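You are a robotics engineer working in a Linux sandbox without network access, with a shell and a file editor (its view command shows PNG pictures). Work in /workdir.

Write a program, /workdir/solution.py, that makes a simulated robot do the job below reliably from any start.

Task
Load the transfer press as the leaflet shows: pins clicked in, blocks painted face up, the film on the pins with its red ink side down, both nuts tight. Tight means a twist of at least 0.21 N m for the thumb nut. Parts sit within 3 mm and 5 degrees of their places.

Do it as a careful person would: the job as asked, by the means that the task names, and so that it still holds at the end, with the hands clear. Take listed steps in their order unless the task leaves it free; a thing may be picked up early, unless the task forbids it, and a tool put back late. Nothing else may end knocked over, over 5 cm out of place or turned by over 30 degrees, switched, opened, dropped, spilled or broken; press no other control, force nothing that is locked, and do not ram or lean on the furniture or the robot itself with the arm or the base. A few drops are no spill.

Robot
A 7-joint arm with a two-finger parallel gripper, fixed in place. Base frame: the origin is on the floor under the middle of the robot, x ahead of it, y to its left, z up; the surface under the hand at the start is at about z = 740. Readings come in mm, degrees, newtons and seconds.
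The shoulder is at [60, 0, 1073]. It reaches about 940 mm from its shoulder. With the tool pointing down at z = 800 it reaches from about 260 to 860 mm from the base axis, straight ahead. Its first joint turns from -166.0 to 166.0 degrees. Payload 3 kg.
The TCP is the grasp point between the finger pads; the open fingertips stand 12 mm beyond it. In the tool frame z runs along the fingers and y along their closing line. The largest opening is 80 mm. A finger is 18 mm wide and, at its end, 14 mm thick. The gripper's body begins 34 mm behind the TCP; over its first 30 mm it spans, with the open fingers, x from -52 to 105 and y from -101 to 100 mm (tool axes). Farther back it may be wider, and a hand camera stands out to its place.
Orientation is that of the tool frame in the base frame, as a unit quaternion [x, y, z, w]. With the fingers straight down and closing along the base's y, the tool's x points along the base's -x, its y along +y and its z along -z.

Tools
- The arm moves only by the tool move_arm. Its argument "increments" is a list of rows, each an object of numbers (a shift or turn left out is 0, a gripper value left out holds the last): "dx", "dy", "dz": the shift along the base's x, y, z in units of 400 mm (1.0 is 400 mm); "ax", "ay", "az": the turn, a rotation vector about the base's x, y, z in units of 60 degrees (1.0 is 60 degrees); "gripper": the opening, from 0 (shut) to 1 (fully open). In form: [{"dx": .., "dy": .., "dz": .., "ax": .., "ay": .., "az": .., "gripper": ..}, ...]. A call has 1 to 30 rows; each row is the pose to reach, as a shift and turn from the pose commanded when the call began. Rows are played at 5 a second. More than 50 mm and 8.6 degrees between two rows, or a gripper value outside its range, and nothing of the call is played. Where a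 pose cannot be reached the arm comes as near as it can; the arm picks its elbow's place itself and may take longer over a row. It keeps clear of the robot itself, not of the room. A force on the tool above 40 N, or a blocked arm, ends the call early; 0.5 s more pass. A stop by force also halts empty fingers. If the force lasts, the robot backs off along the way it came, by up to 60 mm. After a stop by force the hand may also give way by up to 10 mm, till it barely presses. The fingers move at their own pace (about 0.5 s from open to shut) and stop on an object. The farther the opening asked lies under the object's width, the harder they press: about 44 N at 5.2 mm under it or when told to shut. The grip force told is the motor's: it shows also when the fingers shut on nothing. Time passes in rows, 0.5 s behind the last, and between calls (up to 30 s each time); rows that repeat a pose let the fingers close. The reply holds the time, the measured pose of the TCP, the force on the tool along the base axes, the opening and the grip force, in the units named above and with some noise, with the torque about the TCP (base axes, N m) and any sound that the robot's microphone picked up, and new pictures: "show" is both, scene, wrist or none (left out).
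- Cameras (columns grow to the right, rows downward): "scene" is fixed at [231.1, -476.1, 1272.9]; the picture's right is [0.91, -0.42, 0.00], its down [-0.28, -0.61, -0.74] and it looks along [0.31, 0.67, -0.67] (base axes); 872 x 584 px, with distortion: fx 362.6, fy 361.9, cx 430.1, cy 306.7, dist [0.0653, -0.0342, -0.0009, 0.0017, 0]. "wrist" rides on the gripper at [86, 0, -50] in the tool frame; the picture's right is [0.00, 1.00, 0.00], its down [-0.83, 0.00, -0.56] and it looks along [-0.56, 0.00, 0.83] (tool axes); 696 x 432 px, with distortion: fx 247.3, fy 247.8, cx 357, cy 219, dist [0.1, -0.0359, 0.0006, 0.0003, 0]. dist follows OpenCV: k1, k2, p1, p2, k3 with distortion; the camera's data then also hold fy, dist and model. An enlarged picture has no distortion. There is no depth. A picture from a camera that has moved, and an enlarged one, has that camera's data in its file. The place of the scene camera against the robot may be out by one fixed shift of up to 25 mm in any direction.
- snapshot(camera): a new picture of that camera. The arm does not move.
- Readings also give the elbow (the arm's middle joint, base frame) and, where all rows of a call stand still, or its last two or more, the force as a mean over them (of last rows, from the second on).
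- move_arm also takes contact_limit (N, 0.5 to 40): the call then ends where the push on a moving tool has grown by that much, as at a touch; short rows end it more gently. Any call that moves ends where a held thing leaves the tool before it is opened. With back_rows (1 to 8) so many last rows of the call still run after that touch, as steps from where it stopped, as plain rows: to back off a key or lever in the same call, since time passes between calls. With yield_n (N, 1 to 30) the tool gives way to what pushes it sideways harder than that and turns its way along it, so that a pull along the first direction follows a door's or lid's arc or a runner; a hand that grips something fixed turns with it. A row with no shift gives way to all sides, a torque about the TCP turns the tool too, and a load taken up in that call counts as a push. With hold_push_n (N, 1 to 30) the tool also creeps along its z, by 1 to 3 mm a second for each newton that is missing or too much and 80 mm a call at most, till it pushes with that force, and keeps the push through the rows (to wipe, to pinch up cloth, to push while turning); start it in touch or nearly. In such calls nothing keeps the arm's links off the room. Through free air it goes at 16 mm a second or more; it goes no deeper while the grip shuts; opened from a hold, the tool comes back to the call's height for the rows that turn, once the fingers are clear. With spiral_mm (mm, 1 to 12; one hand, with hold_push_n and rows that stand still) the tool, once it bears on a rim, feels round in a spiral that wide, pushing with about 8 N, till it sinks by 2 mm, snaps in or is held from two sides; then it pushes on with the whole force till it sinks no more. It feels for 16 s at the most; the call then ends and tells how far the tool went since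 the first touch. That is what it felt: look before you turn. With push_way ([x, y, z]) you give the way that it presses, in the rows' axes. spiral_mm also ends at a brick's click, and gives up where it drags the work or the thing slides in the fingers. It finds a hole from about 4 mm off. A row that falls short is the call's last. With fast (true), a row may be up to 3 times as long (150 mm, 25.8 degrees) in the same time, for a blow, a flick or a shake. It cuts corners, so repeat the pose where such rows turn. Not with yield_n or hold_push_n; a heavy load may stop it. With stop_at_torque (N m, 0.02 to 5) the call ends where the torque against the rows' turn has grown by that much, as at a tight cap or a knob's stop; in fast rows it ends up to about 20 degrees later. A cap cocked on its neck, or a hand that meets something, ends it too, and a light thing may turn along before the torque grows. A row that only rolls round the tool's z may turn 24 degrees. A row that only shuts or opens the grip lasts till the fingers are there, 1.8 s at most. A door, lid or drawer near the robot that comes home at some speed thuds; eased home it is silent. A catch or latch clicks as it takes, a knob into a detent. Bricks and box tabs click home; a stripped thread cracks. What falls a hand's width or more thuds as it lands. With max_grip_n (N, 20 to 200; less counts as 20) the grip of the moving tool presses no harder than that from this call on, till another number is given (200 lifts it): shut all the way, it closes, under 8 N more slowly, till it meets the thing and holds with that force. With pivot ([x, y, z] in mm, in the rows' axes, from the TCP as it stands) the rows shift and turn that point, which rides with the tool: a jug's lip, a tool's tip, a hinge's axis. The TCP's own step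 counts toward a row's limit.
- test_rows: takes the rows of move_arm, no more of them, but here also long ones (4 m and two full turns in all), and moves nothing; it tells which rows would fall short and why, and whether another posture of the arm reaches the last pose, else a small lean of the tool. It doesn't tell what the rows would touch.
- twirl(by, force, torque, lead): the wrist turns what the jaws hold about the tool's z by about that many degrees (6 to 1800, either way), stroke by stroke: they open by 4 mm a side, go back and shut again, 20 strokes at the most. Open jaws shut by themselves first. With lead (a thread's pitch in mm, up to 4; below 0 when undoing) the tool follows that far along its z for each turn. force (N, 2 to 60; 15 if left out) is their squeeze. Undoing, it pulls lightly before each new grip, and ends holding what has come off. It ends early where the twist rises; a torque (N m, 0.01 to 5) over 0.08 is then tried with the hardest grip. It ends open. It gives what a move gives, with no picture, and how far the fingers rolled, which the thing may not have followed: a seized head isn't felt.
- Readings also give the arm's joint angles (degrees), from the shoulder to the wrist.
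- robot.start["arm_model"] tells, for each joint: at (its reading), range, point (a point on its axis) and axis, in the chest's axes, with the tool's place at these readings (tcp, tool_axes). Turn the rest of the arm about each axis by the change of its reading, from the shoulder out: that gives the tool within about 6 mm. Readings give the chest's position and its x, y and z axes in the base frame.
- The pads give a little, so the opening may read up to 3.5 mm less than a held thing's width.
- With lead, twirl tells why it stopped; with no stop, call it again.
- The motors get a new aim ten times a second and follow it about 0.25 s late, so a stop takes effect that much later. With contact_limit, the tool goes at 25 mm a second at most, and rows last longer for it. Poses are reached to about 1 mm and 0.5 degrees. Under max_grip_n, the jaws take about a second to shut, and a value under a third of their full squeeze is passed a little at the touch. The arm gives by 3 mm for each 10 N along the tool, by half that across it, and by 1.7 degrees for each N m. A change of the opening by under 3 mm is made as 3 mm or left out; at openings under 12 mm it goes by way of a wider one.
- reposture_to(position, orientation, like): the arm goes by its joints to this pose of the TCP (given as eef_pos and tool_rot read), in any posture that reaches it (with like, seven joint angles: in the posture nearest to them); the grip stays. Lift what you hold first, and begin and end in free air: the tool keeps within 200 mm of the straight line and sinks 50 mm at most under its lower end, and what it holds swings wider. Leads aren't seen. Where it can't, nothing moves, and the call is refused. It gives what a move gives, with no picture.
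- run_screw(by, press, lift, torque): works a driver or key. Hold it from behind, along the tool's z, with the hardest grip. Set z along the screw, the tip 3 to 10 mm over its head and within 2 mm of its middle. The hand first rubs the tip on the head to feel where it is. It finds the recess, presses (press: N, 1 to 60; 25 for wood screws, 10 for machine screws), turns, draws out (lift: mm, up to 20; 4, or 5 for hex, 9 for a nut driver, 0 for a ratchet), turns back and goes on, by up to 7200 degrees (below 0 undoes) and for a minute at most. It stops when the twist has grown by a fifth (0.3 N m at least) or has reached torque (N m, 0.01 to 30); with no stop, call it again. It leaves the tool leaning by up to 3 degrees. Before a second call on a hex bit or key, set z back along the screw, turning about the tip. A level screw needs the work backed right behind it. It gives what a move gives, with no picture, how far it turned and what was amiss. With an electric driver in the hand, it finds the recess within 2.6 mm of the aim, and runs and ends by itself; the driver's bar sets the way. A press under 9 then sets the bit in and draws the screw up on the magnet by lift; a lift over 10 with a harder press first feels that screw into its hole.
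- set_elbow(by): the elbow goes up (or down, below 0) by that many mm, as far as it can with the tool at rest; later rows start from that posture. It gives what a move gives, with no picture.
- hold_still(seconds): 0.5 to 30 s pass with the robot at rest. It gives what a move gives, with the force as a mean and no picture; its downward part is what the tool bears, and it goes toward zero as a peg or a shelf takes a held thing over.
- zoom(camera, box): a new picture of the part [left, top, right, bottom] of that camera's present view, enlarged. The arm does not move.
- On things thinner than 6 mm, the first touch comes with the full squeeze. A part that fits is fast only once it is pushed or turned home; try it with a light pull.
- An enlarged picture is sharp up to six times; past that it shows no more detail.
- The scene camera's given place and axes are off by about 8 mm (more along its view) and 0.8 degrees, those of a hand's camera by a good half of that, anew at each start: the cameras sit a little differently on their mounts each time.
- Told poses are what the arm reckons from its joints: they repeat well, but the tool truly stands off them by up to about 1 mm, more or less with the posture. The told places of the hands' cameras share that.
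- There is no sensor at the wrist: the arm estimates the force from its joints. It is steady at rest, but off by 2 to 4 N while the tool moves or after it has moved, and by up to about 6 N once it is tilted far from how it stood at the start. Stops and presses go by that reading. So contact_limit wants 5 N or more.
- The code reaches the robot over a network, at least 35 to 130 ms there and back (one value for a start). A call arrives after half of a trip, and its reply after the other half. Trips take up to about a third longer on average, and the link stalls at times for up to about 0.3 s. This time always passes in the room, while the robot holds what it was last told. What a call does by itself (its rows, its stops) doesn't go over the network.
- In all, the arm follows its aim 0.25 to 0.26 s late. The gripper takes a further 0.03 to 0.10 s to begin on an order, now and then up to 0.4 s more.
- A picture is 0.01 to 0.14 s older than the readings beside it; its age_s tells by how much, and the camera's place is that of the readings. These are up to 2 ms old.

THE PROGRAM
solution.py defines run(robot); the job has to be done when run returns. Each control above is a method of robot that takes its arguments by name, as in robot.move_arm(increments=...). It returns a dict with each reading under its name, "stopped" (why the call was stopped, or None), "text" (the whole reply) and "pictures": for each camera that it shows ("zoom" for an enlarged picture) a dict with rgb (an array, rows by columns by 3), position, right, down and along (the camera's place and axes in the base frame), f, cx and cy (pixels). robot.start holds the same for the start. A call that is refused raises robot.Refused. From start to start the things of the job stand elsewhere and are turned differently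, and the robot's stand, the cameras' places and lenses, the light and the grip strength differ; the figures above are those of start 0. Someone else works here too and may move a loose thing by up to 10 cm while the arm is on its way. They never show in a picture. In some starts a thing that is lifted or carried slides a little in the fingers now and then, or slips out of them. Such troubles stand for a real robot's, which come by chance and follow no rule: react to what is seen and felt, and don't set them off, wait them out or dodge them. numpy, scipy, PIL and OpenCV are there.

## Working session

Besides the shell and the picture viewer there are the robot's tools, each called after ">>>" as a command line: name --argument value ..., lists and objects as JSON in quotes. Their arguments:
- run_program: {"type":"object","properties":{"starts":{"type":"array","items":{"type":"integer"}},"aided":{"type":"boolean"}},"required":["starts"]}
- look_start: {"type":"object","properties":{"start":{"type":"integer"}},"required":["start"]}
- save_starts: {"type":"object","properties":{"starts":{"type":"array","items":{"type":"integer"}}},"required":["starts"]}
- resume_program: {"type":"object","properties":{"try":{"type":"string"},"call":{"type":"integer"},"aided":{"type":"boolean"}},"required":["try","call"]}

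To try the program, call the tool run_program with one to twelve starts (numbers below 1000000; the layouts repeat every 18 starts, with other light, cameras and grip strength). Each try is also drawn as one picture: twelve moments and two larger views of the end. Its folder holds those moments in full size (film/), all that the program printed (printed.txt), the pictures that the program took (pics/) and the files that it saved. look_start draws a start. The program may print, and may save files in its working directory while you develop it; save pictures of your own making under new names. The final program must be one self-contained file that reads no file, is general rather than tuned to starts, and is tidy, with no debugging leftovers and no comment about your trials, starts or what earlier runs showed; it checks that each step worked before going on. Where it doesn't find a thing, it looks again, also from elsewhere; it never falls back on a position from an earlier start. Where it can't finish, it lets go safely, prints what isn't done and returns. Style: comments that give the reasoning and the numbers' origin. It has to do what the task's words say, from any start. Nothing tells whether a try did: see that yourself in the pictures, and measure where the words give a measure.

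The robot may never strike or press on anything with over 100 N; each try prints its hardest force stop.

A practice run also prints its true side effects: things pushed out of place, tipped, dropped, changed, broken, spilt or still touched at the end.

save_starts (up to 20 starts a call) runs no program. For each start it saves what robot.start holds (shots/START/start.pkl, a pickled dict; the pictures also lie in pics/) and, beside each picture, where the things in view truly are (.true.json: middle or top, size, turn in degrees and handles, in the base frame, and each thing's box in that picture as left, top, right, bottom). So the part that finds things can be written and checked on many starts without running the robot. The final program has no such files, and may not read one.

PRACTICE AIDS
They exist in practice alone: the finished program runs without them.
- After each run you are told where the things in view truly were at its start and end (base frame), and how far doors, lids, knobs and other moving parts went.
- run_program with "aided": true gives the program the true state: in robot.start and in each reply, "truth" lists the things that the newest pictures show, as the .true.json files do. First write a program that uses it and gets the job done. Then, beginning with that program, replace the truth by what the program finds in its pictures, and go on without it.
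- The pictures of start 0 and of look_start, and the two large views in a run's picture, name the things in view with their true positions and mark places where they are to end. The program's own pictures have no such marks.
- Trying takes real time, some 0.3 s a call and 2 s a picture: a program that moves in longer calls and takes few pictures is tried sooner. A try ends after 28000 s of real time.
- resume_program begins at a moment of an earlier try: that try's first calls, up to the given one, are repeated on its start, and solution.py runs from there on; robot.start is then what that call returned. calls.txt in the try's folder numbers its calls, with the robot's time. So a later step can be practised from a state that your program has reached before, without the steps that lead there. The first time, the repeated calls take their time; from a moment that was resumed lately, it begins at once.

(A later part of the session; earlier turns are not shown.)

```bash
cd /workdir; cat src/80_handling.py
```

```text
# ---------------------------------------------------------------------------------------------
# Picking up and putting down.
# ---------------------------------------------------------------------------------------------

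Plan = collections.namedtuple("Plan", "cost grip goal")
RELEASE = 6.5                                # the fingers open by this much to let a part go


class Stuck(Trouble):
    """No grip on a part is free."""


def near(solids, point, reach):
    gaps = solids.gaps(Solids([rod(1, (point[2] - 1, point[2] + 1), *point[:2])]))
    return Solids(itertools.compress(solids, gaps < reach))


def kind_of(grip):
    return (np.round(grip.hold, 2) + 0).tobytes()


class Handler(Finder):
    def strain(self, tool, opening, obstacles):
        """The cost of a hand pose: tight gaps, joints near their limits; infinite if impossible."""
        kinematics = self.arm.kinematics
        if tool[2, 2] > -0.1 or not kinematics.may_reach(tool):
            return np.inf
        hand = fingers(opening) + PALM
        wanted = np.r_[[1, 1, 2] * 2, [2] * len(PALM.round)]
        spare = np.inf
        for rise in (0, 3, 15, 30):
            gaps = hand.moved(shift(z=rise) @ tool).gaps(obstacles) - wanted
            if gaps.min() < 0:
                return np.inf
            # The floor under the fingertips is known well, so their margin is judged 3 mm higher up.
            if rise == 3:
                spare = min(gaps[:6].min(), gaps[6:].min() / 2.5)
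        joints = self.posture(tool, obstacles)
        if joints is None or self.posture(shift(z=45) @ tool, obstacles, joints) is None:
            return np.inf
        return 6 * max(0, 3 - spare) + max(0, 25 - kinematics.ease(joints)) / 2 + abs(joints[6] + 45) / 60

    def plan(self, name, grips, goals, without=None):
        """The cheapest grip on a part that serves one of the (cost, pose) goals; or None."""
        shape, at = self.things[name]
        others = self.obstacles(without=[name, without])
        here = near(others, at[:3, 3], 450) + shape.solids.moved(at)
        served, best, goals = {}, Plan(np.inf, None, None), sorted(goals, key=lambda goal: goal[0])
        for grip in sorted(grips, key=lambda grip: grip.cost) if goals else ():
            # Trying a kind of grip on all goals takes a good part of a second.
            if len(served) > (40 if best.grip else 150):
                break
            if grip.cost + served.get(kind_of(grip), goals[0])[0] >= best.cost:
                continue
            cost = grip.cost + self.strain(grip.tool, grip.opening, here)
            if cost < best.cost:
                if kind_of(grip) not in served:
                    served[kind_of(grip)] = self.serve(grip, goals, others)
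                price, goal = served[kind_of(grip)]
                if cost + price < best.cost and self.way_out(
                        shift(z=30) @ grip.tool, PALM + fingers(grip.opening), here) is not None:
                    best = Plan(cost + price, grip, goal)
        return best if best.grip else None

    def serve(self, grip, goals, obstacles):
        """The cheapest goal for a part in this grip, with its cost."""
        best = (np.inf, None)
        for cost, goal in goals:
            # A search for the very best would take long, and a few points make no difference.
            if cost < best[0] - 3:
                cost += self.strain(goal @ inv(grip.hold), grip.width + RELEASE, obstacles)
                best = min(best, (cost, goal), key=lambda g: g[0])
        return best

    def perches(self, name, goals):
        """Ways to lay a pin on a front corner of the press, from where it can be taken for the goals."""
        others, lying = self.obstacles(without=[name]), lay(PIN, turn(Y, 90), 0)
        useful = [(grip.cost + self.serve(grip, goals, others)[0], grip) for grip in grips_for(PIN, lying)
                  if grip.opening > 24 and grip.cost >= min(PIN_LEANS) / 3]
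        perches = []
        for side, (x, y), yaw in itertools.product((1, -1), ((119, -43), (123, -47)), range(0, 360, 10)):
            perch = self.press @ shift(side * x, y, BED) @ turn(Z, yaw) @ lying
            if PIN.solids.moved(shift(z=3) @ perch).gaps(others).min() > 2.9:
                perches.append((min((cost + self.strain(perch @ inv(grip.hold), grip.opening, others)
                                     for cost, grip in useful if cost < np.inf), default=np.inf), perch))
        return [perch for perch in perches if perch[0] < np.inf]

    def parks(self, name, shun=None):
        """Ways to lay a part on the bench's front strip where it is easy to take again, not near `shun`."""
        shape, at = self.things[name]
        others = self.obstacles(without=[name])
        spots = [self.bench @ shift(x, y) for x in range(-360, 370, 15) for y in range(-170, -100, 15)]
        columns = Solids(rod(1, (BENCH_Z + 1, BENCH_Z + 220), *spot[:2, 3]) for spot in spots)
        room = columns.gaps(Solids(solid for solid in others if solid[0][2, 3] > BENCH_Z)) - {PIN: 20, BLOCK: 41}.get(shape, 16)
        merit = np.minimum(room, 40) - [distance(spot, at) / 30 + 100 * (shun is not None and distance(spot, shun) < 90)
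                                        for spot in spots]
        resting = lay(shape, turn(Y, 90 if shape is PIN else 0), 0)
        plain = min(grips_for(shape, resting), key=lambda grip: grip.cost)
        # A disc that is let go within 35 degrees of flat falls flat, and can then be taken from any side.
        flat = [(abs(tip) / 2, tip + flip) for tip in (0, 12, -12, 24, -24, 35, -35)
                for flip in {COLLAR: (0, 180), NUT: (0,)}.get(shape, ())]
        # A nut that lies upside down is stood on its rim, which it falls onto from 105 degrees.
        unchanged = (25, min(tilt(at), 105 if shape is NUT else 180)) if flat else (0, 0)
        parks, chosen = [], []
        for i in np.argsort(-merit):
            if room[i] > 3 and len(chosen) < 3 and all(distance(spots[i], other) > 50 for other in chosen):
                places = [spots[i] @ turn(Z, yaw) @ resting for yaw in range(0, 360, 20)]
                strains = [self.strain(place @ inv(plain.hold), plain.opening, others) for place in places]
                chosen += [spots[i]] * int(min(strains) < np.inf)
                for k, place in enumerate(places):
                    ways = [(price + min(strains), tip) for price, tip in flat]
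                    ways.append((unchanged[0] + min(strains[k], strains[k - len(places) // 2]), unchanged[1]))
                    parks += [(merit.max() - merit[i] + price, lay(shape, place @ turn(Y, tip), BENCH_Z))
                              for price, tip in ways if price < np.inf]
        return parks

    def next_move(self, name, goals):
        """What to move next, and how, to bring a part nearer to its goals; and whether that reaches one."""
        def all_grips(name):
            shape, at = self.things[name]
            return grips_for(shape, at) + (list(rough_grips(shape, at)) if shape in SMALL else [])

        shape, at = self.things[name]
        grips = grips_for(shape, at)
        plan = self.plan(name, grips, goals)
        if plan:
            return name, plan, True
        if shape is PIN:
            plan = self.plan(name, grips, self.perches(name, goals))
        if not plan and shape not in (FILM, PLATEN):
            grips, goals = all_grips(name), self.parks(name)
            plan = self.plan(name, grips, goals)
        if plan:
            return name, plan, False
        neighbours = [other for other in self.things if PARTS.get(other) in (*SMALL, BLOCK)
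                      and other != name and other not in self.placed and distance(self.things[other][1], at) < 130]
        for other in sorted(neighbours, key=lambda other: distance(self.things[other][1], at)):
            if self.plan(name, grips, goals, without=other):
                plan = self.plan(other, all_grips(other), self.parks(other, shun=at))
                if plan:
                    return other, plan, False
        raise Stuck(f"there is no way to take hold of the {name}")

    def fetch(self, name, goals):
        """Get a part into the hand for one of the goals; it or a neighbour may have to be shifted first."""
        for _ in range(6):
            self.examine(name)
            moved, plan, final = self.next_move(name, goals)
            if moved != name:
                self.examine(moved)
                moved, plan, final = self.next_move(name, goals)
            self.pick(moved, plan.grip)
            if final:
                return plan
            self.put_down(plan)
        raise Trouble(f"the {name} will not lie as it is needed")

    def pick(self, name, grip):
        arm, (shape, at) = self.arm, self.things[name]
        dbg("pick", name, rel(self, at), "tool", rel(self, grip.tool), "cost", grip.cost, "open", grip.opening, "rough" * grip.rough)
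        self.travel(shift(z=30) @ grip.tool, grip.opening)
        tool = self.confirm(name) @ inv(at) @ grip.tool
        arm.go([shift(z=20) @ tool], mm=10)
        arm.settle(shift(z=20) @ tool)
        if self.lower(tool, 0, 8) > 1.5:
            raise Lost(f"the fingers met something on the way to the {name}")
        hold = inv(arm.tool) @ tool @ grip.hold
        hold[1, 3] = grip.hold[1, 3]
        # In small steps, so that a part that is swept along is not flung.
        for opening in np.arange(grip.opening - 5, grip.width, -5) if grip.rough else ():
            arm.grip(opening)
        show(self, "grip", arm.grip(0, max_grip_n=200))
        # The pads give by up to 3.5 mm.
        if not (3 if grip.rough else max(0.5, grip.width - 4)) < arm.width < grip.width + 2:
            arm.grip(grip.opening)
            raise Lost(f"the fingers did not shut on the {name}")
        self.held, self.grip_width = Held(name, shape, hold), arm.width
        self.taken = Plan(0, grip, arm.tool @ hold)
        del self.things[name]
        way = -30 * at[:3, 1] if shape is FILM else 15 * Z
        reply = arm.follow([shift(*way) @ arm.tool], mm=4, contact_limit=15)
        show(self, "lift", reply)
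        self.feel()

    def feel(self):
        """The fingers shut altogether when a part leaves them. It then lies about under the hand."""
        if self.held and self.arm.width < min(self.grip_width / 2, 4):
            (name, shape, hold), self.held = self.held, None
            self.things[name] = (shape, shift(*(self.arm.tool @ hold)[:2, 3], BENCH_Z + 8))
            raise Lost(f"the {name} slipped out of the fingers")

    def lower(self, target, beyond, limit=6, mm=2):
        """Down to a pose and `beyond`, till something is touched. Returns the height left over."""
        reply = self.arm.follow([shift(z=-beyond) @ target], mm=mm, contact_limit=limit)
        show(self, "lower", reply)
        self.feel()
        return self.arm.tool[2, 3] - target[2, 3]

    def see_held(self, also=()):
        """Measure how the part sits in the fingers now. Returns the picture, which shows `also` too."""
        arm, (name, shape, hold) = self.arm, self.held
        view = arm.zoom(np.vstack([corners(shape, arm.tool @ hold, 6), *also]))
        self.feel()
        # Between flat pads a part can only slide and turn in their plane.
        found = []
        for slide in [(0, 0, 0), *itertools.product((-5, 0, 5), (-5, 0, 5), (-10, 0, 10))]:
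            guess = view.tool @ twist((slide[0], 0, slide[1], 0, slide[2], 0)) @ hold
            found.append(fit([view], shape, guess, (2, 0.4, 2, 0.7, 4, 0.7), 2.0, self.obstacles(), view.tool))
            if found[0][1] > 0.7:
                break
        at, score = max(found, key=lambda f: f[1])
        dbg("held", name, score, len(found), untwist(inv(view.tool) @ at @ inv(hold))[3:], (inv(view.tool) @ at - hold)[:3, 3])
        keep(view, [(shape, at), (PRESS, self.press, (0, 255, 0), self.obstacles() + shape.solids.moved(at))])
        if score > 0.4:
            self.held = Held(name, shape, inv(view.tool) @ at)
        return view

    def bring_over(self, plan, height, marks=()):
        """Hold the part `height` above its goal, true to the press as seen at the marks. Returns the tool's goal."""
        arm, goal = self.arm, plan.goal
        self.travel(shift(z=height) @ goal @ inv(self.held.hold))
        if not plan.grip.rough:
            view = self.see_held(marks)
        if len(marks):
            covers = self.covers() + self.held.shape.solids.moved(view.tool @ self.held.hold)
            seen, score = fit([view], PRESS, self.press, (0.7, 0.7, 0.3, 0, 0, 0), 1.5, covers)
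            dbg("press seen", score, untwist(inv(self.press) @ seen)[:3])
            if score > 0.5 and distance(seen, self.press) < 2.5:
                goal = seen @ inv(self.press) @ goal
        tool = goal @ inv(self.held.hold)
        arm.settle(shift(z=height) @ tool)
        self.feel()
        return tool

    def let_go(self, at):
        arm, (name, shape, _) = self.arm, self.held
        arm.relieve()
        self.things[name], self.held = (shape, at), None
        arm.grip(min(80, arm.width + RELEASE + 1))
        arm.go([shift(z=30) @ arm.tool], mm=8)

    def put_down(self, plan):
        dbg("put down", self.held.name, rel(self, plan.goal), "tool", rel(self, plan.goal @ inv(plan.grip.hold)), plan.cost)
        self.lower(self.bring_over(plan, 12), 3, 5, 1)
        self.let_go(plan.goal)
```

```bash
cd /workdir; cat src/90_job.py; cat dev/main_full.py dev/main_r.py dev/build.sh dev/log.sh dev/dbg.py
```

```text
# ---------------------------------------------------------------------------------------------
# The steps of the leaflet.
# ---------------------------------------------------------------------------------------------

BLOCK_TOP = BED + 18                         # the pins' shoulders end at the same height
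FILM_TOP = BLOCK_TOP + 2
PLATEN_TOP = FILM_TOP + 17.5
COLLAR_TOP = PLATEN_TOP + 10
NUT_FIRST = STUD_TOP + 4.7                   # a nut's middle where its thread meets the stud's
NUT_LAST = COLLAR_TOP + 8.2                  # and where it meets the collar
PITCH = 1.25
TIGHT = 0.21                                 # N m
NUTS = ("first nut", "second nut")


def side(name):
    """The first of a pair goes to the left."""
    return int(name.startswith("second"))


class Loader(Handler):
    def round_goals(self, x, y, z, flips=(0,)):
        return [(0, self.press @ shift(x, y, z) @ turn(Z, yaw) @ turn(Y, flip))
                for yaw in range(0, 360, 6) for flip in flips]

    def fit_in(self, name, goals, height, marks, home):
        """Fetch a part and lower it into its seat from `height`, till home(tool) says that it is in."""
        plan = self.fetch(name, goals)
        for _ in range(3):
            tool = self.bring_over(plan, height, [marks])
            if home(tool):
                return plan.goal
            self.arm.relieve()
            self.arm.go([shift(z=tool[2, 3] + height - self.arm.tool[2, 3]) @ self.arm.tool], mm=5)
        raise Trouble(f"the {name} does not go into its place")

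    def sinks(self, tool):
        """Lower a part that fits loosely; where it catches on an edge, feel round for the way in."""
        arm = self.arm
        left = self.lower(tool, 3, 6, 1.5)
        dbg("left", left)
        # A part that catches stands 3.7 mm or more too high.
        if left > 2.5:
            show(self, "spiral", arm.push(9, spiral_mm=3))
            arm.relieve()
            left = self.lower(shift(z=tool[2, 3] - arm.tool[2, 3]) @ arm.tool, 3, 6, 1.5)
            dbg("left", left)
        return left < 2.5

    def clicks(self, tool):
        """Push a pin home. Its catch bears 5 to 8 mm above the seat; higher up, it stands on the rim."""
        left = self.lower(tool, 2, 6, 1)
        dbg("left", left)
        for force in (16, 20, 26):
            reply = self.arm.push(force, **(dict(spiral_mm=3) if left > 9 else {}))
            self.feel()
            left = self.arm.tool[2, 3] - tool[2, 3]
            show(self, "push", reply); dbg("left", left)
            if any(sound in reply["text"].partition("heard")[2] for sound in ("snap", "click")):
                return True
        return False

    def load_pin(self, name):
        hole = PIN_HOLES[side(name)]
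        marks = patch(self.press @ shift(*hole, BED), 26)
        self.let_go(self.fit_in(name, self.round_goals(*hole, BED + 9), 16, marks, self.clicks))

    def load_block(self, name):
        seat = self.press @ shift(POCKET_X[name], POCKET_Y, BED + 9)
        self.let_go(self.fit_in(name, [(0, seat), (0, seat @ turn(Z, 180))], 20, patch(seat, 36, 48, -4), self.sinks))

    def load_film(self, name):
        """The hand cannot lie level this low. So it hooks the raised film over the pins' tips and
        opens, and the film swings down on the lower finger."""
        arm = self.arm
        hinge = self.press @ shift(0, PIN_HOLES[0][1], BLOCK_TOP + 8)
        plan = self.fetch(name, [(angle, hinge @ turn(X, -angle) @ shift(y=-FILM_HOLE_Y)) for angle in (18, 24, 30, 36)])
        dbg("film plan", rel(self, plan.goal), rel(self, plan.goal @ inv(plan.grip.hold)))
        tool = plan.goal @ inv(self.held.hold)
        self.travel(shift(z=20) @ tool)
        arm.settle(shift(z=8) @ tool)
        dbg("left", self.lower(tool, 0, 6, 1))
        self.held, self.things[name] = None, (FILM, self.press @ shift(0, PIN_HOLES[0][1] - FILM_HOLE_Y, FILM_TOP - 1))
        for opening in (14, 24, 36, 48, 60, 70, 80):
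            arm.grip(opening)
        arm.go([arm.tool @ shift(z=-40)], mm=5)

    def load_platen(self, name):
        seat = self.press @ shift(0, POCKET_Y, FILM_TOP + 21)
        goals = [(0, seat), (0, seat @ turn(Z, 180))]
        self.let_go(self.fit_in(name, goals, STUD_TOP - FILM_TOP + 8, patch(seat, 131, 16, 10), self.sinks))

    def stud_marks(self, name):
        return patch(self.press @ shift(*STUDS[side(name)], STUD_TOP - 8), 26)

    def load_collar(self, name):
        goals = self.round_goals(*STUDS[side(name)], PLATEN_TOP + 5, (0, 180))
        self.let_go(self.fit_in(name, goals, STUD_TOP - PLATEN_TOP + 8, self.stud_marks(name), self.sinks))

    def load_nut(self, name):
        """Set a nut on its stud, boss down, and give it a first turn so that the thread holds it."""
        nut = self.fit_in(name, self.round_goals(*STUDS[side(name)], NUT_FIRST), 12, self.stud_marks(name), self.sinks)
        nut = shift(*(self.arm.tool @ self.held.hold)[:3, 3] - nut[:3, 3]) @ nut
        by = min(120, self.room_to_turn(self.arm.tool, nut, self.obstacles()))
        if by:
            show(self, "first turn %d" % by, self.arm.spin(by, nut[:3, 3]))
        self.let_go(nut)

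    def room_to_turn(self, tool, nut, obstacles):
        """How many degrees the hand can turn a nut clockwise from a pose."""
        kinematics = self.arm.kinematics
        # It stops 25 degrees short of the last joint's limit; 240 degrees fill one call.
        most = min(kinematics.range[6, 1] - 25 - kinematics.roll(tool), 240)
        by = 0
        while by + 12 <= most and self.strain(about(nut[:3, 3], turn(Z, -by - 12)) @ tool, 42, obstacles) < np.inf:
            by += 12
        return by

    def stance(self, name):
        """The grip on a nut that allows the longest stroke, and that stroke. At a stud beyond the
        upright hand's reach, the hand leans and makes shorter strokes."""
        nut, others, kinematics = self.things[name][1], self.obstacles(without=[name]), self.arm.kinematics
        best = (None, 0)
        for lean in LEANS[:7]:
            for yaw in range(0, 360, 12):
                # The fingertips end just above the collar.
                grip = next(level_grips(nut, nut[:3, 3], 31.2, [yaw], (0,), nut[2, 3] - 6.6, [lean]))
                if (kinematics.range[6, 0] + 22 < kinematics.roll(grip.tool) < kinematics.range[6, 1] - 25 - best[1]
                        and self.strain(grip.tool, grip.opening, others) < np.inf):
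                    best = max(best, (grip, self.room_to_turn(grip.tool, nut, others)), key=lambda b: b[1])
            if best[1] >= 96:
                break
        if not best[1]:
            raise Trouble(f"the hand cannot turn the {name}")
        return best

    def approach_nut(self, name):
        """Bring the open fingers round a nut. Returns the grip and the longest stroke."""
        self.review()
        grip, stroke = self.stance(name)
        dbg("stance", name, rel(self, grip.tool), stroke)
        self.travel(shift(z=30) @ grip.tool, grip.opening)
        self.see_nut(name)
        grip = grip._replace(tool=self.things[name][1] @ inv(grip.hold))
        self.arm.go([grip.tool], mm=8)
        return grip, stroke

    def see_nut(self, name):
        """Measure a nut on its stud. Returns how far above the collar it is."""
        nut = self.things[name][1]
        view = self.arm.zoom(corners(NUT, nut, 8))
        seen, score = best_fit([view], NUT, [shift(z=z) @ nut for z in (0, -2, 2)], (0.5, 0.5, 2, 0, 0, 0), 1.5)
        dbg("nut", score, rel(self, seen)[:3])
        if score < 0.35:
            keep(view, [(NUT, seen)])
            raise Trouble(f"the {name} is not on its stud")
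        self.things[name] = (NUT, seen)
        return seen[2, 3] - BENCH_Z - NUT_LAST

    def take_nut(self, name, grip, force):
        """Shut on a nut, and return a point on its axis. The hand follows the nut down but not
        sideways, or each small error of the camera would walk the press across the bench."""
        tool = shift(z=(self.things[name][1] @ inv(grip.hold) - grip.tool)[2, 3]) @ grip.tool
        self.arm.settle(tool)
        self.arm.grip(0, max_grip_n=force)
        return (tool @ grip.hold)[:3, 3]

    def run_down(self, name):
        """Run a nut down to just above its collar, with a light grip that slips before it does any
        harm. Tightened while the other is still up, it would lever the platen off the film."""
        arm, (grip, stroke) = self.arm, self.approach_nut(name)
        gap = first = self.see_nut(name)
        turned = 0
        while gap > 1:
            if turned * PITCH / 360 > 1.5 * (first - gap) + 2:
                raise Trouble(f"the {name} does not run down its thread")
            # A picture after each half turn or more.
            due = min((gap - 0.6) / PITCH * 360, stroke * np.ceil(180 / stroke))
            for _ in range(count := int(np.ceil(due / stroke))):
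                axis = self.take_nut(name, grip, 20)
                show(self, "stroke %d" % (due / count), arm.spin(due / count, axis))
                arm.grip(grip.opening)
                arm.spin(-due / count, axis)
            before, turned, gap = gap, turned + due, self.see_nut(name)
            # The camera tells heights to about 0.7 mm, so a nut that stays put this low is down.
            if gap < 2 and before - gap < 0.3 * due * PITCH / 360:
                break
        arm.go([shift(z=30) @ arm.tool], mm=8)

    def tighten(self, name):
        """Turn a nut with the hardest grip, step by step, till the twist is surely over TIGHT.

        The twist reads up to 0.2 N m off, so a reading of 0.55 is proof. A weak gripper never gets
        there: from about 0.3 N m on its pads ride over the rim's flutes, which opens them by 1 mm.
        The nut then is as tight as the hand can make it, provided that TIGHT was read on the way."""
        arm, (grip, stroke) = self.arm, self.approach_nut(name)
        most, slips, tight = 0.0, 0, False
        for _ in range(int(np.ceil(720 / stroke))):
            axis = self.take_nut(name, grip, 200)
            widths = [arm.width]
            twists = []
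            while not tight and len(widths) <= stroke // 8:
                reply = arm.spin(8, axis)
                most = max(most, reply["ft_torque"][2])
                twists.append(reply["ft_torque"][2])
                slips += arm.width > min(widths) + 0.6
                widths.append(arm.width)
                tight = most > 0.55 or slips >= 6 and most > TIGHT + 0.05
            dbg("twists", twists, "\n   widths", widths)
            arm.grip(grip.opening)
            if tight:
                break
            arm.spin(-8 * (len(widths) - 1), axis)
        gap = self.see_nut(name)
        arm.go([shift(z=30) @ arm.tool], mm=8)
        if not tight or gap > 2.5:
            raise Trouble(f"the {name} does not come tight on its collar")

    def review(self):
        """Look at the press from above, and follow it if it has shifted. Returns the picture."""
        view = self.look(self.press @ shift(0, -15, BLOCK_TOP), (150, 95), 250, self.facing)
        settings = (2, 2, 0.3, 0, 0, 0.7), 2.5, self.covers()
        seen, score = fit([view], PRESS, self.press, *settings)
        if score < 0.72:
            guesses = [self.press @ shift(x, y) @ turn(Z, a) for x in (-4, 0, 4) for y in (-4, 0, 4) for a in (-1.5, 0, 1.5)]
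            seen, score = best_fit([view], PRESS, guesses, *settings)
        dbg("review", score, untwist(inv(self.press) @ seen)[[0, 1, 2, 5]])
        # One picture is good to about half a mm.
        if score > 0.5 and np.linalg.norm(patch(seen, 135, 59) - patch(self.press, 135, 59), axis=1).max() > 0.7:
            moved, self.press = levelled(seen) @ inv(self.press), levelled(seen)
            self.things.update({name: (shape, moved @ at) for name, (shape, at) in self.things.items() if name in self.placed})
        return view

    def verify(self, name):
        """See that a part that has been let go sits in its place."""
        view, (shape, at) = self.review(), self.things[name]
        guesses = [shift(x, y) @ at for x, y in ((0, 0), (2, 0), (-2, 0), (0, 2), (0, -2))]
        seen, score = best_fit([view], shape, guesses, (2, 2, 0.5, 0, 0, 1), 2, self.obstacles(without=[name]))
        dbg("verify", name, score, (inv(self.press) @ seen - inv(self.press) @ at)[:3, 3], untwist(seen @ inv(at))[5])
        keep(view, [(shape, seen)])
        if score < 0.3 or distance(seen, at) > (2.5 if shape is FILM else 3.5):
            raise Trouble(f"the {name} does not sit in its place")

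    def load(self, name):
        {PIN: self.load_pin, BLOCK: self.load_block, FILM: self.load_film, PLATEN: self.load_platen,
         COLLAR: self.load_collar, NUT: self.load_nut}[PARTS[name]](name)
        self.placed.add(name)
        try:
            self.verify(name)
        except Trouble:
            self.placed.remove(name)
            raise

    def recover(self):
        """After trouble: get clear, and put back what is still in the hand."""
        arm = self.arm
        arm.relieve()
        with contextlib.suppress(Lost):
            self.feel()
        if not self.held and arm.width < 75:
            arm.grip(arm.width + 4)
        arm.follow([shift(z=30) @ arm.tool], mm=8, contact_limit=15)
        if self.held:
            self.put_down(self.taken)

    def persist(self, step, name):
        """Do a step; after trouble, start it afresh a few times."""
        for attempt in range(5):
            try:
                if attempt:
                    self.recover()
                return step(name)
            except Trouble as trouble:
                print(f"Trouble with the {name}: {trouble}.")
                dbg("TROUBLE", name, str(trouble))
                last = trouble
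        raise last

    def withdraw(self):
        """Leave the hand empty, well above the press."""
        with contextlib.suppress(Trouble):
            self.recover()
        self.arm.follow([shift(z=max(0, BENCH_Z + 260 - self.arm.tool[2, 3])) @ self.arm.tool], mm=15, contact_limit=20)


def run(robot):
    loader = Loader(robot)
    steps = [(f"load the {name}", loader.load, name) for name in PARTS]
    steps += [(f"run down the {name}", loader.run_down, name) for name in NUTS]
    # Twice in turn, as each nut changes the load on the other.
    steps += [(f"tighten the {name}", loader.tighten, name) for name in NUTS * 2]
    try:
        loader.find_press()
        loader.survey()
        while steps:
            loader.persist(*steps[0][1:])
            steps.pop(0)
        print("The press is loaded and both nuts are tight.")
    except (Trouble, robot.Refused) as trouble:
        print(f"Stopped: {trouble}. Not done: {', '.join(dict.fromkeys(step[0] for step in steps))}.")
    if loader.press is not None:
        loader.withdraw()
_run=run; _persist=Loader.persist; _survey=Loader.survey
def persist(c,step,name):
    _persist(c,step,name); dbg('DONE',step.__name__,name,'real %.0f'%(_time.time()-T0)); checkpoint(c,step.__name__+'_'+name.replace(' ',''))
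def survey(c):
    _survey(c); check(c); checkpoint(c,'survey')
Loader.persist=persist; Loader.survey=survey
def run(robot):
    global T0; T0=_time.time()
    try: _run(Counted(robot))
    except Exception:
        import traceback; dbg(traceback.format_exc()); raise
def truenut(c,name):
    r=c.robot.snapshot(camera='wrist'); at=c.things[name][1]
    t=min((t for t in r['truth'] if t['name']=='thumb nut'),key=lambda t:np.linalg.norm(at[:3,3]-t['centre']))
    return t['yaw']
def probe(c,name,steps,step=4,n=4):
    arm=c.arm; grip,stroke=c.approach_nut(name); nut=c.things[name][1]
    arm.settle(nut@inv(grip.hold))
    dbg('open',np.array([c.robot.hold_still(seconds=.5)['ft_torque'][2] for _ in range(8)]))
    arm.grip(0,max_grip_n=200); y0=truenut(c,name)
    for k in range(steps):
        r=arm.spin(step,nut[:3,3]); T=[r['ft_torque'][2]]+[c.robot.hold_still(seconds=.5)['ft_torque'][2] for _ in range(n-1)]
        dbg('hand',step*(k+1),'nut',(y0-truenut(c,name)+60)%360-60 if k%3==2 else '','mean %.2f'%np.mean(T),np.array(T),'w',r['width'],'F',r['force'])
    arm.grip(grip.opening); arm.go([shift(z=30)@arm.tool],mm=8)
def run(robot):
    global T0; T0=_time.time()
    c=restore(Loader,robot,STATE)
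    for step,name in [(c.run_down,n) for n in NUTS]:
        c.persist(step,name); dbg('DONE',step.__name__,name,'real %.0f'%(_time.time()-T0))
    checkpoint(c,'down')
    probe(c,NUTS[0],24,8); probe(c,NUTS[1],24,8); probe(c,NUTS[0],24,4); probe(c,NUTS[1],24,4)
    c.withdraw()
#!/bin/bash
# build.sh [main.py]: development build with debug output
cd /workdir; cat src/*.py dev/dbg.py $@ > solution.py; python3 -m py_compile solution.py && rm -rf __pycache__
#!/bin/bash
# log.sh run-prefix [from-pattern]
for d in /workdir/runs/$1*; do echo "== $d"; grep -v '^   pic' $d/dbg.txt | sed -n "/${2:-.}/,\$p" | sed 's/stopped in row/row/; s/: the force on the tool changed by as much//; s/ | \[\]//; s/  */ /g' | cut -c1-${3:-220}; done

import pickle as _pk, time as _time
np.set_printoptions(precision=2,suppress=True,linewidth=200)
def dbg(*a):
    with open('dbg.txt','a') as f: print(file=f,*[np.round(x,2) if isinstance(x,(float,np.floating,list)) and not (isinstance(x,list) and x and isinstance(x[0],str)) else x for x in a])
```

```bash
cd /workdir; cat dev/exp.py dev/aided.py dev/p.py dev/par.sh dev/why.py dev/load.py; ls runs | tail -20
```

```text
def show(c,tag,r):
    dbg(' ',tag,'t%.0f'%r['clock'],'tcp',apply(inv(c.press),c.arm.tool[:3,3]),'F',r['force'],'w',r['width'],'g',r['grasp_force'],'stop',(r['stopped'] or '')[:60],'|',[l for l in r['text'].split('\n') if l.split(':')[0] not in STD and l!=r['stopped']])
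STD=['clock', 'eef_pos', 'tool_rot', 'force', 'mean force', 'ft_torque', 'width', 'grasp_force', 'joint angles', 'elbow', "joints allow a turn about the tool's z of", 'chest position', 'chest axes','truth']
def rel(c,at): 
    r=inv(c.press)@at; return np.r_[r[:3,3],heading(r[:3,0]),r[:3,2]]
IMS=[]
def keep(view,items):
    cv2.imwrite('h%02d.jpg'%len(IMS),draw(view,items)[...,::-1]); dbg('   pic',len(IMS)); IMS.append(1)
def draw(view,items,up=1,gamma=.7):
    im=(255*(np.clip(view.image,0,255)/255)**gamma).astype('u1'); im=cv2.resize(im,None,fx=up,fy=up,interpolation=cv2.INTER_CUBIC)
    for it in items:
        shape,at=it[:2]; col=it[2] if len(it)>2 else (255,0,255)
        rows=visible_edges(view,shape,at,it[3] if len(it)>3 else Solids())
        for u,v in view.project(apply(at,rows[:,:3])):
            cv2.circle(im,(int(((u+.5)*up-.5)*16),int(((v+.5)*up-.5)*16)),14,col,-1,cv2.LINE_AA,4)
    return im
SHAPES=dict(PIN=PIN,COLLAR=COLLAR,NUT=NUT,BLOCK=BLOCK,PLATEN=PLATEN,BOARD=BOARD,HOLDER=HOLDER,FILM=FILM)
def sname(S): return [k for k,v in SHAPES.items() if v is S][0]
class Counted:
    def __init__(s,r): s.r=r; s.n=0; s.start=r.start; s.Refused=r.Refused
    def __getattr__(s,k):
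        def f(**a):
            s.n+=1; return getattr(s.r,k)(**a)
        return f
def slim(st):
    d=dict(st); w=dict(st['pictures']['wrist']); w['rgb']=w['rgb'].shape; d['pictures']=dict(wrist=w); return d
def checkpoint(c,tag):
    _pk.dump(dict(start=slim(c.robot.start),press=c.press,bench=c.bench,corr=c.arm.correction,things={k:(sname(S),at) for k,(S,at) in c.things.items() if k!='unseen'},placed=c.placed,hues=c.hues),open(f'state_{tag}.pkl','wb')); dbg('CHECKPOINT',tag,'call',c.robot.n)
def restore(cls,robot,f):
    d=_pk.load(open(f,'rb')); w=d['start']['pictures']['wrist']; w['rgb']=np.zeros(w['rgb'],'u1') if isinstance(w['rgb'],tuple) else w['rgb']; now=robot.start; robot=Counted(robot); robot.start=d['start']; c=cls(robot); c.press=d['press']; c.bench=d.get('bench',c.press); c.arm.correction=d['corr']
    c.things={k:(SHAPES[S],at) for k,(S,at) in d['things'].items()}
    c.placed=d['placed'] or set(); c.hues=d.get('hues',{})
    c.arm.note(robot.hold_still(seconds=.5)); return c
TN={'register pin':PIN,'pressure collar':COLLAR,'thumb nut':NUT,'press platen':PLATEN,'fittings board':BOARD,'film holder':HOLDER,'mounted film':FILM,'white painting block':BLOCK,'yellow painting block':BLOCK,'blue painting block':BLOCK}
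def check(c,names=None):
    T=c.robot.start.get('truth',[]); o=[]
    for n in names or c.things:
        S,at=c.things[n]; ts=[t for t in T if TN.get(t['name']) is S and (S is not BLOCK or t['name'].split()[0]==n.split()[0])]
        if not ts: o.append(n+':?'); continue
        t=min(ts,key=lambda t:np.linalg.norm(at[:3,3]-t['centre'])); e=np.linalg.norm(at[:3,3]-t['centre'])
        o.append('%s:%.1f'%(n.replace('first ','1').replace('second ','2').replace(' block',''),e)+('/%d'%((heading(-at[:3,2])-t['yaw']+180)%360-180) if S is PIN else ''))
    dbg('CHECK',' '.join(o),'missing',str([n for n in PARTS if n not in c.things]))
exec(open('dev/load.py').read()); exec(open('dev/data.py').read()); exec(open('dev/exp.py').read())
import time
cv2.setNumThreads(1)
def dbg(*a): pass
class R: pass
def cell(s):
    r=R(); r.start=start_of(s); c=Loader(r); c.press,th=pickle.load(open(f'dev/things{s}.pkl','rb')); c.bench=c.press
    c.things={k:(SHAPES[S],at) for k,(S,at) in th.items()}
    return c
def desc(c,t):
    r=inv(c.press)@t; return '%d/%d'%(heading(-r[:3,0]),np.degrees(np.arcsin(r[2,0])))
def short(n): return n.replace('first ','1').replace('second ','2').replace(' block','')
def goals_of(c,n):
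    i=n.startswith('second'); S=PARTS[n]
    if S is PIN: return c.round_goals(*PIN_HOLES[i],49)
    if S is BLOCK:
        seat=c.press@shift(POCKET_X[n],POCKET_Y,BED+9); return [(0,seat),(0,seat@turn(Z,180))]
    if S is FILM:
        hinge = c.press @ shift(0, PIN_HOLES[0][1], BLOCK_TOP + 8)
        return [(angle, hinge @ turn(X, -angle) @ shift(y=-FILM_HOLE_Y)) for angle in (18, 24, 30, 36)]
    if S is PLATEN:
        seat = c.press @ shift(0, POCKET_Y, FILM_TOP + 21); return [(0,seat),(0,seat@turn(Z,180))]
    if S is COLLAR:
        G=c.round_goals(*STUDS[i],PLATEN_TOP+5); return G+[(0,g@turn(X,180)) for _,g in G]
    return c.round_goals(*STUDS[i],STUD_TOP+8)
if __name__=='__main__':
  for s in map(int,sys.argv[1:]):
    c=cell(s); out=[]; t0=time.time()
    for n in PARTS:
        G=goals_of(c,n); o=''
        for k in range(5):
            try: m,p,final=c.next_move(n,G)
            except Stuck: o+='STUCK'; c.things[n]=(PARTS[n],G[0][1]); break
            c.things[m]=(PARTS[m],p.goal if m!='film' else c.press@shift(0,-16,59))
            if final: o+='%d'%p.cost; break
            o+=(short(m) if m!=n else '')+('perch' if p.goal[2,3]>770 else 'park')+('R' if p.grip.rough else '')+'%d>'%p.cost
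        c.placed.add(n); out.append(short(n)+':'+o)
    print(s,' '.join(out),'t%.0f'%(time.time()-t0),flush=True)
#!/bin/bash
export OMP_NUM_THREADS=1 OPENBLAS_NUM_THREADS=1; cd /workdir; f=$1; shift; A=(); B=(); i=0
for s in "$@"; do if ((i%2)); then B+=($s); else A+=($s); fi; i=$((i+1)); done
python3 $f ${A[@]} > /tmp/a.txt 2>&1 & python3 $f ${B[@]} > /tmp/b.txt 2>&1; wait; cat /tmp/a.txt /tmp/b.txt
__name__='x'; exec(open('dev/p.py').read())
import collections as C
def why(c,tool,opening,obst):
    K=c.arm.kinematics
    if tool[2,2]>-.1: return 'up'
    if not K.may_reach(tool): return 'far'
    hand=fingers(opening)+PALM; wanted=np.r_[[1,1,2]*2,[2]*len(PALM.round)]
    for rise in (0,3,15,30):
        g=hand.moved(shift(z=rise)@tool).gaps(obst)-wanted
        if g.min()<0: return 'hit%d'%g.argmin()
    J=K.natural(tool)
    if J is None: return 'ik'
    if c.posture(tool,obst) is None: return 'links'
    if c.posture(shift(z=45)@tool,obst,J) is None: return 'ik45'
    return 'ok'
def upto(s,name):
    c=cell(s)
    for n in PARTS:
        if n==name: break
        G=goals_of(c,n); c.things[n]=(PARTS[n],G[0][1] if n!='film' else c.press@shift(0,-16,59)); c.placed.add(n)
    return c
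def full(n): return [k for k in PARTS if short(k)==n][0]
def foot(im,T,solids,col):
    for t,h,r in solids.moved(T):
        pts=apply(t,[(i*h[0],j*h[1],k*h[2]) for i in(-1,1) for j in(-1,1) for k in(-1,1)]) if not r else apply(t,[(h[0]*np.cos(a),h[0]*np.sin(a),k*h[2]) for a in np.arange(0,6.28,.3) for k in(-1,1)])
        cv2.polylines(im,[cv2.convexHull(np.int32(pts[:,:2]*(1,-1)*1.2*16+175*16))],True,col,1,cv2.LINE_AA,4)
def top(c,n,extra=None):
    im=np.full((350,350,3),255,'u1'); p=apply(inv(c.press),c.things[n][1][:3,3]); T=shift(*-p)@inv(c.press)
    foot(im,T,(PRESS.solids+ROOM).moved(c.press),(0,150,0))
    for k,(S,at) in c.things.items(): foot(im,T,S.solids.moved(at),(255,0,0) if k==n else (0,0,0))
    if extra is not None: foot(im,T,extra,(0,0,255))
    return im
if sys.argv[1:]:
  ims=[]
  for a in sys.argv[1:]:
    s,n=a.split(':'); n=full(n); c=upto(int(s),n); S,at=c.things[n]; O=c.obstacles(without=[n]); G=goals_of(c,n)
    grips=grips_for(S,at)+(list(rough_grips(S,at)) if S in SMALL else []); W=[why(c,g.tool,g.opening,O+S.solids.moved(at)) for g in grips]
    print(a,rel(c,at).round(1),'base',at[:2,3].round(),'press',c.press[:2,3].round(),round(c.facing),dict(C.Counter(W)))
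    ok=[g for g,w in zip(grips,W) if w=='ok']; kinds={kind_of(g):g for g in ok}
    print('   ok suits',len(ok),len(kinds),dict(C.Counter(why(c,goal@inv(g.hold),g.width+RELEASE,O) for g in list(kinds.values())[:6] for _,goal in G)))
    im=top(c,n); cv2.putText(im,a,(5,20),0,.6,(0,0,0)); ims.append(im)
  while len(ims)%4: ims.append(ims[0]*0)
  Image.fromarray(np.vstack([np.hstack(ims[i:i+4]) for i in range(0,len(ims),4)])).save('/tmp/top.png')
import glob,sys,json,pickle
import numpy as np, cv2
from PIL import Image
np.set_printoptions(precision=2,suppress=True,linewidth=200)
sys.path.insert(0,'/workdir/dev')
from mont import mont
for _f in sorted(glob.glob('/workdir/src/*.py')): exec(compile(open(_f).read(),_f,'exec'))
def loadpic(f):
    d=json.load(open(f[:-4]+'.json')); d['rgb']=np.array(Image.open(f).convert('RGB')); return d
def draw(view,items,up=1,gamma=.7):
    im=(255*(np.clip(view.image,0,255)/255)**gamma).astype('u1'); im=cv2.resize(im,None,fx=up,fy=up,interpolation=cv2.INTER_CUBIC)
    for it in items:
        shape,at=it[:2]; col=it[2] if len(it)>2 else (255,0,255)
        rows=visible_edges(view,shape,at,it[3] if len(it)>3 else Solids())
        for u,v in view.project(apply(at,rows[:,:3])):
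            cv2.circle(im,(int(((u+.5)*up-.5)*16),int(((v+.5)*up-.5)*16)),14,col,-1,cv2.LINE_AA,4)
    return im
026_start37
026_start38
026_start39
026_start41
026_start46
026_start50
027_start37
028_start46
029_start54
029_start57
029_start58
029_start60
029_start62
029_start63
029_start65
029_start67
029_start68
029_start69
029_start70
029_start71
```

```bash
cd /workdir; dev/log.sh 029_start67 CHECK 200 | grep -v '^lump\|^inspect' | head -70; grep -n -i 'stop\|force' runs/029_start67/calls.txt | head -20
```

```text
== /workdir/runs/029_start67
CHECK platen:? board:? holder:? film:? white block:? yellow block:? blue block:? first nut:? first collar:? second collar:? second nut:? first pin:? second pin:? missing []
CHECKPOINT survey call 64
pick first pin [-267.5 -184.57 7.03 -179.4 -1. -0.01 0. ] tool [-251.5 -184.4 14.33 -89.4 0. 0. -1. ] cost 21.0 open 80 rough
confirm first pin 0.9 -0.91 [ 0.06 -0.55 0.06]
 lower t173 tcp [-250.71 -184.72 14.9 ] F [-1.7 1.2 0.7] w 80.0 g 0.0 stop 
 grip t183 tcp [-250.71 -184.82 14.8 ] F [-2.7 1.8 0.4] w 37.9 g 23.6 stop 
 lift t185 tcp [-250.81 -185.12 29.5 ] F [-2.1 1.9 -0.3] w 37.9 g 24.1 stop 
put down first pin [ 210. -170. 7. 80. 0.17 0.98 0. ] tool [ 210. -170. 14.3 170. 0. 0. -1. ] 23.54
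 lower t198 tcp [ 210.39 -169.66 16. ] F [-1.9 2. 1.5] w 37.9 g 24.2 stop row 13 
pick first pin [ 212.57 -170.05 6.89 81.4 0.15 0.99 0. ] tool [ 212.57 -170.05 15.56 -98.6 -0.03 -0.17 -0.98] cost 3.33 open 25.0 
confirm first pin 0.76 -0.11 [-0.3 -0.39 -0.08]
 lower t247 tcp [ 212.49 -170.16 14.7 ] F [-1.4 1.2 0.6] w 24.9 g 0.0 stop 
 grip t248 tcp [ 212.49 -170.16 14.6 ] F [-1.5 1.2 0.7] w 13.0 g 23.9 stop 
 lift t250 tcp [ 212.79 -170.76 30.1 ] F [-3. 2.7 -1. ] w 13.0 g 24.1 stop 
put down first pin [123. -47. 47. -50. 0.64 -0.77 0. ] tool [123. -47. 55.67 130. -0.11 0.13 -0.98] 43.24
held first pin 0.85 1 [-0.03 0.49 0.17] [-0.02 0.04 -0.19]
 lower t265 tcp [122.57 -47.37 54.5 ] F [-1.4 0. 0.4] w 13.0 g 24.0 stop row 15 
pick first pin [122.76 -47.87 46.89 -49.6 0.65 -0.76 0. ] tool [129.89 -56.25 54.22 130.4 -0.61 0.72 -0.34] cost 23.33 open 25.0 
confirm first pin 0.76 -0.24 [-0.32 0.19 -0.02]
 lower t308 tcp [129.77 -55.77 54.1 ] F [-1.6 -0.3 0.5] w 25.1 g 0.1 stop 
 grip t309 tcp [129.77 -55.77 54. ] F [-1.3 -0.4 0.6] w 13.0 g 24.4 stop 
 lift t310 tcp [129.77 -55.97 69.4 ] F [-0.7 2.1 0.2] w 13.0 g 24.2 stop 
held first pin 0.82 1 [-0.26 -0.53 0.09] [-0.29 -0.01 -0.02]
press seen 0.81 [-0.19 -0.39 -0.2 ]
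 lower t328 tcp [-50.04 36.41 66.6 ] F [-0.8 0.2 2.1] w 13.0 g 23.8 stop row 14 
left 6.93
 push t330 tcp [-49.74 36.51 62.7 ] F [-0.3 0.4 15.6] w 13.0 g 23.8 stop 
left 3.03
 push t332 tcp [-49.74 37.51 55.4 ] F [-1.9 -1.8 18.8] w 13.2 g 24.0 stop | ['heard: snap']
left -4.27
review 0.83 [ 0.1 0. -0.09 -0.04]
verify first pin 0.81 [ 0.15 0.1 -0.04] 0.0
DONE load first pin real 548
CHECKPOINT load_firstpin call 178
pick second pin [-361.63 -141.44 6.87 -101.4 -0.2 -0.98 0. ] tool [-361.63 -141.44 14.17 -101.4 0. 0. -1. ] cost 0.0 open 25.0 
confirm second pin 0.76 0.15 [-0.3 -0.06 -0.01]
 lower t375 tcp [-361.42 -142.03 14.6 ] F [-1.6 0.5 -0.2] w 25.1 g 0.0 stop 
 grip t376 tcp [-361.32 -142.13 14.4 ] F [-1.6 0.6 -0.1] w 12.8 g 24.0 stop 
 lift t377 tcp [-361.32 -141.93 29.2 ] F [-1.6 0.7 -0.8] w 12.8 g 23.4 stop 
put down second pin [123. -47. 47. -80. 0.17 -0.98 0. ] tool [123. -47. 54.3 -80. -0. -0. -1. ] 35.65
held second pin 0.85 1 [-0. 0.08 -0.03] [-0.23 -0.02 -0.52]
 lower t394 tcp [123.07 -47.77 53.8 ] F [-3.1 0.3 1.1] w 12.8 g 24.3 stop row 15 
pick second pin [122.32 -47.47 46.86 -79.12 0.19 -0.98 0. ] tool [124.39 -58.27 54.79 100.88 -0.17 0.9 -0.41] cost 22.0 open 25.0 
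confirm second pin 0.82 -0.4 [-0.35 0.3 0.01]
 lower t431 tcp [123.57 -58.47 54.8 ] F [1.2 1.6 2.7] w 24.8 g 0.1 stop 
 grip t432 tcp [123.57 -58.47 54.7 ] F [1.1 1.7 2.8] w 13.0 g 24.1 stop 
 lift t434 tcp [123.67 -58.57 69.8 ] F [-1.3 0.9 -1.4] w 13.0 g 23.9 stop 
TROUBLE second pin a move ended early (row 20: the held thing left the tool; the commanded pose is now the measured one)
TROUBLE second pin the second pin is nowhere in sight
TROUBLE second pin the second pin is nowhere in sight
TROUBLE second pin the second pin is nowhere in sight
TROUBLE second pin the second pin is nowhere in sight
```

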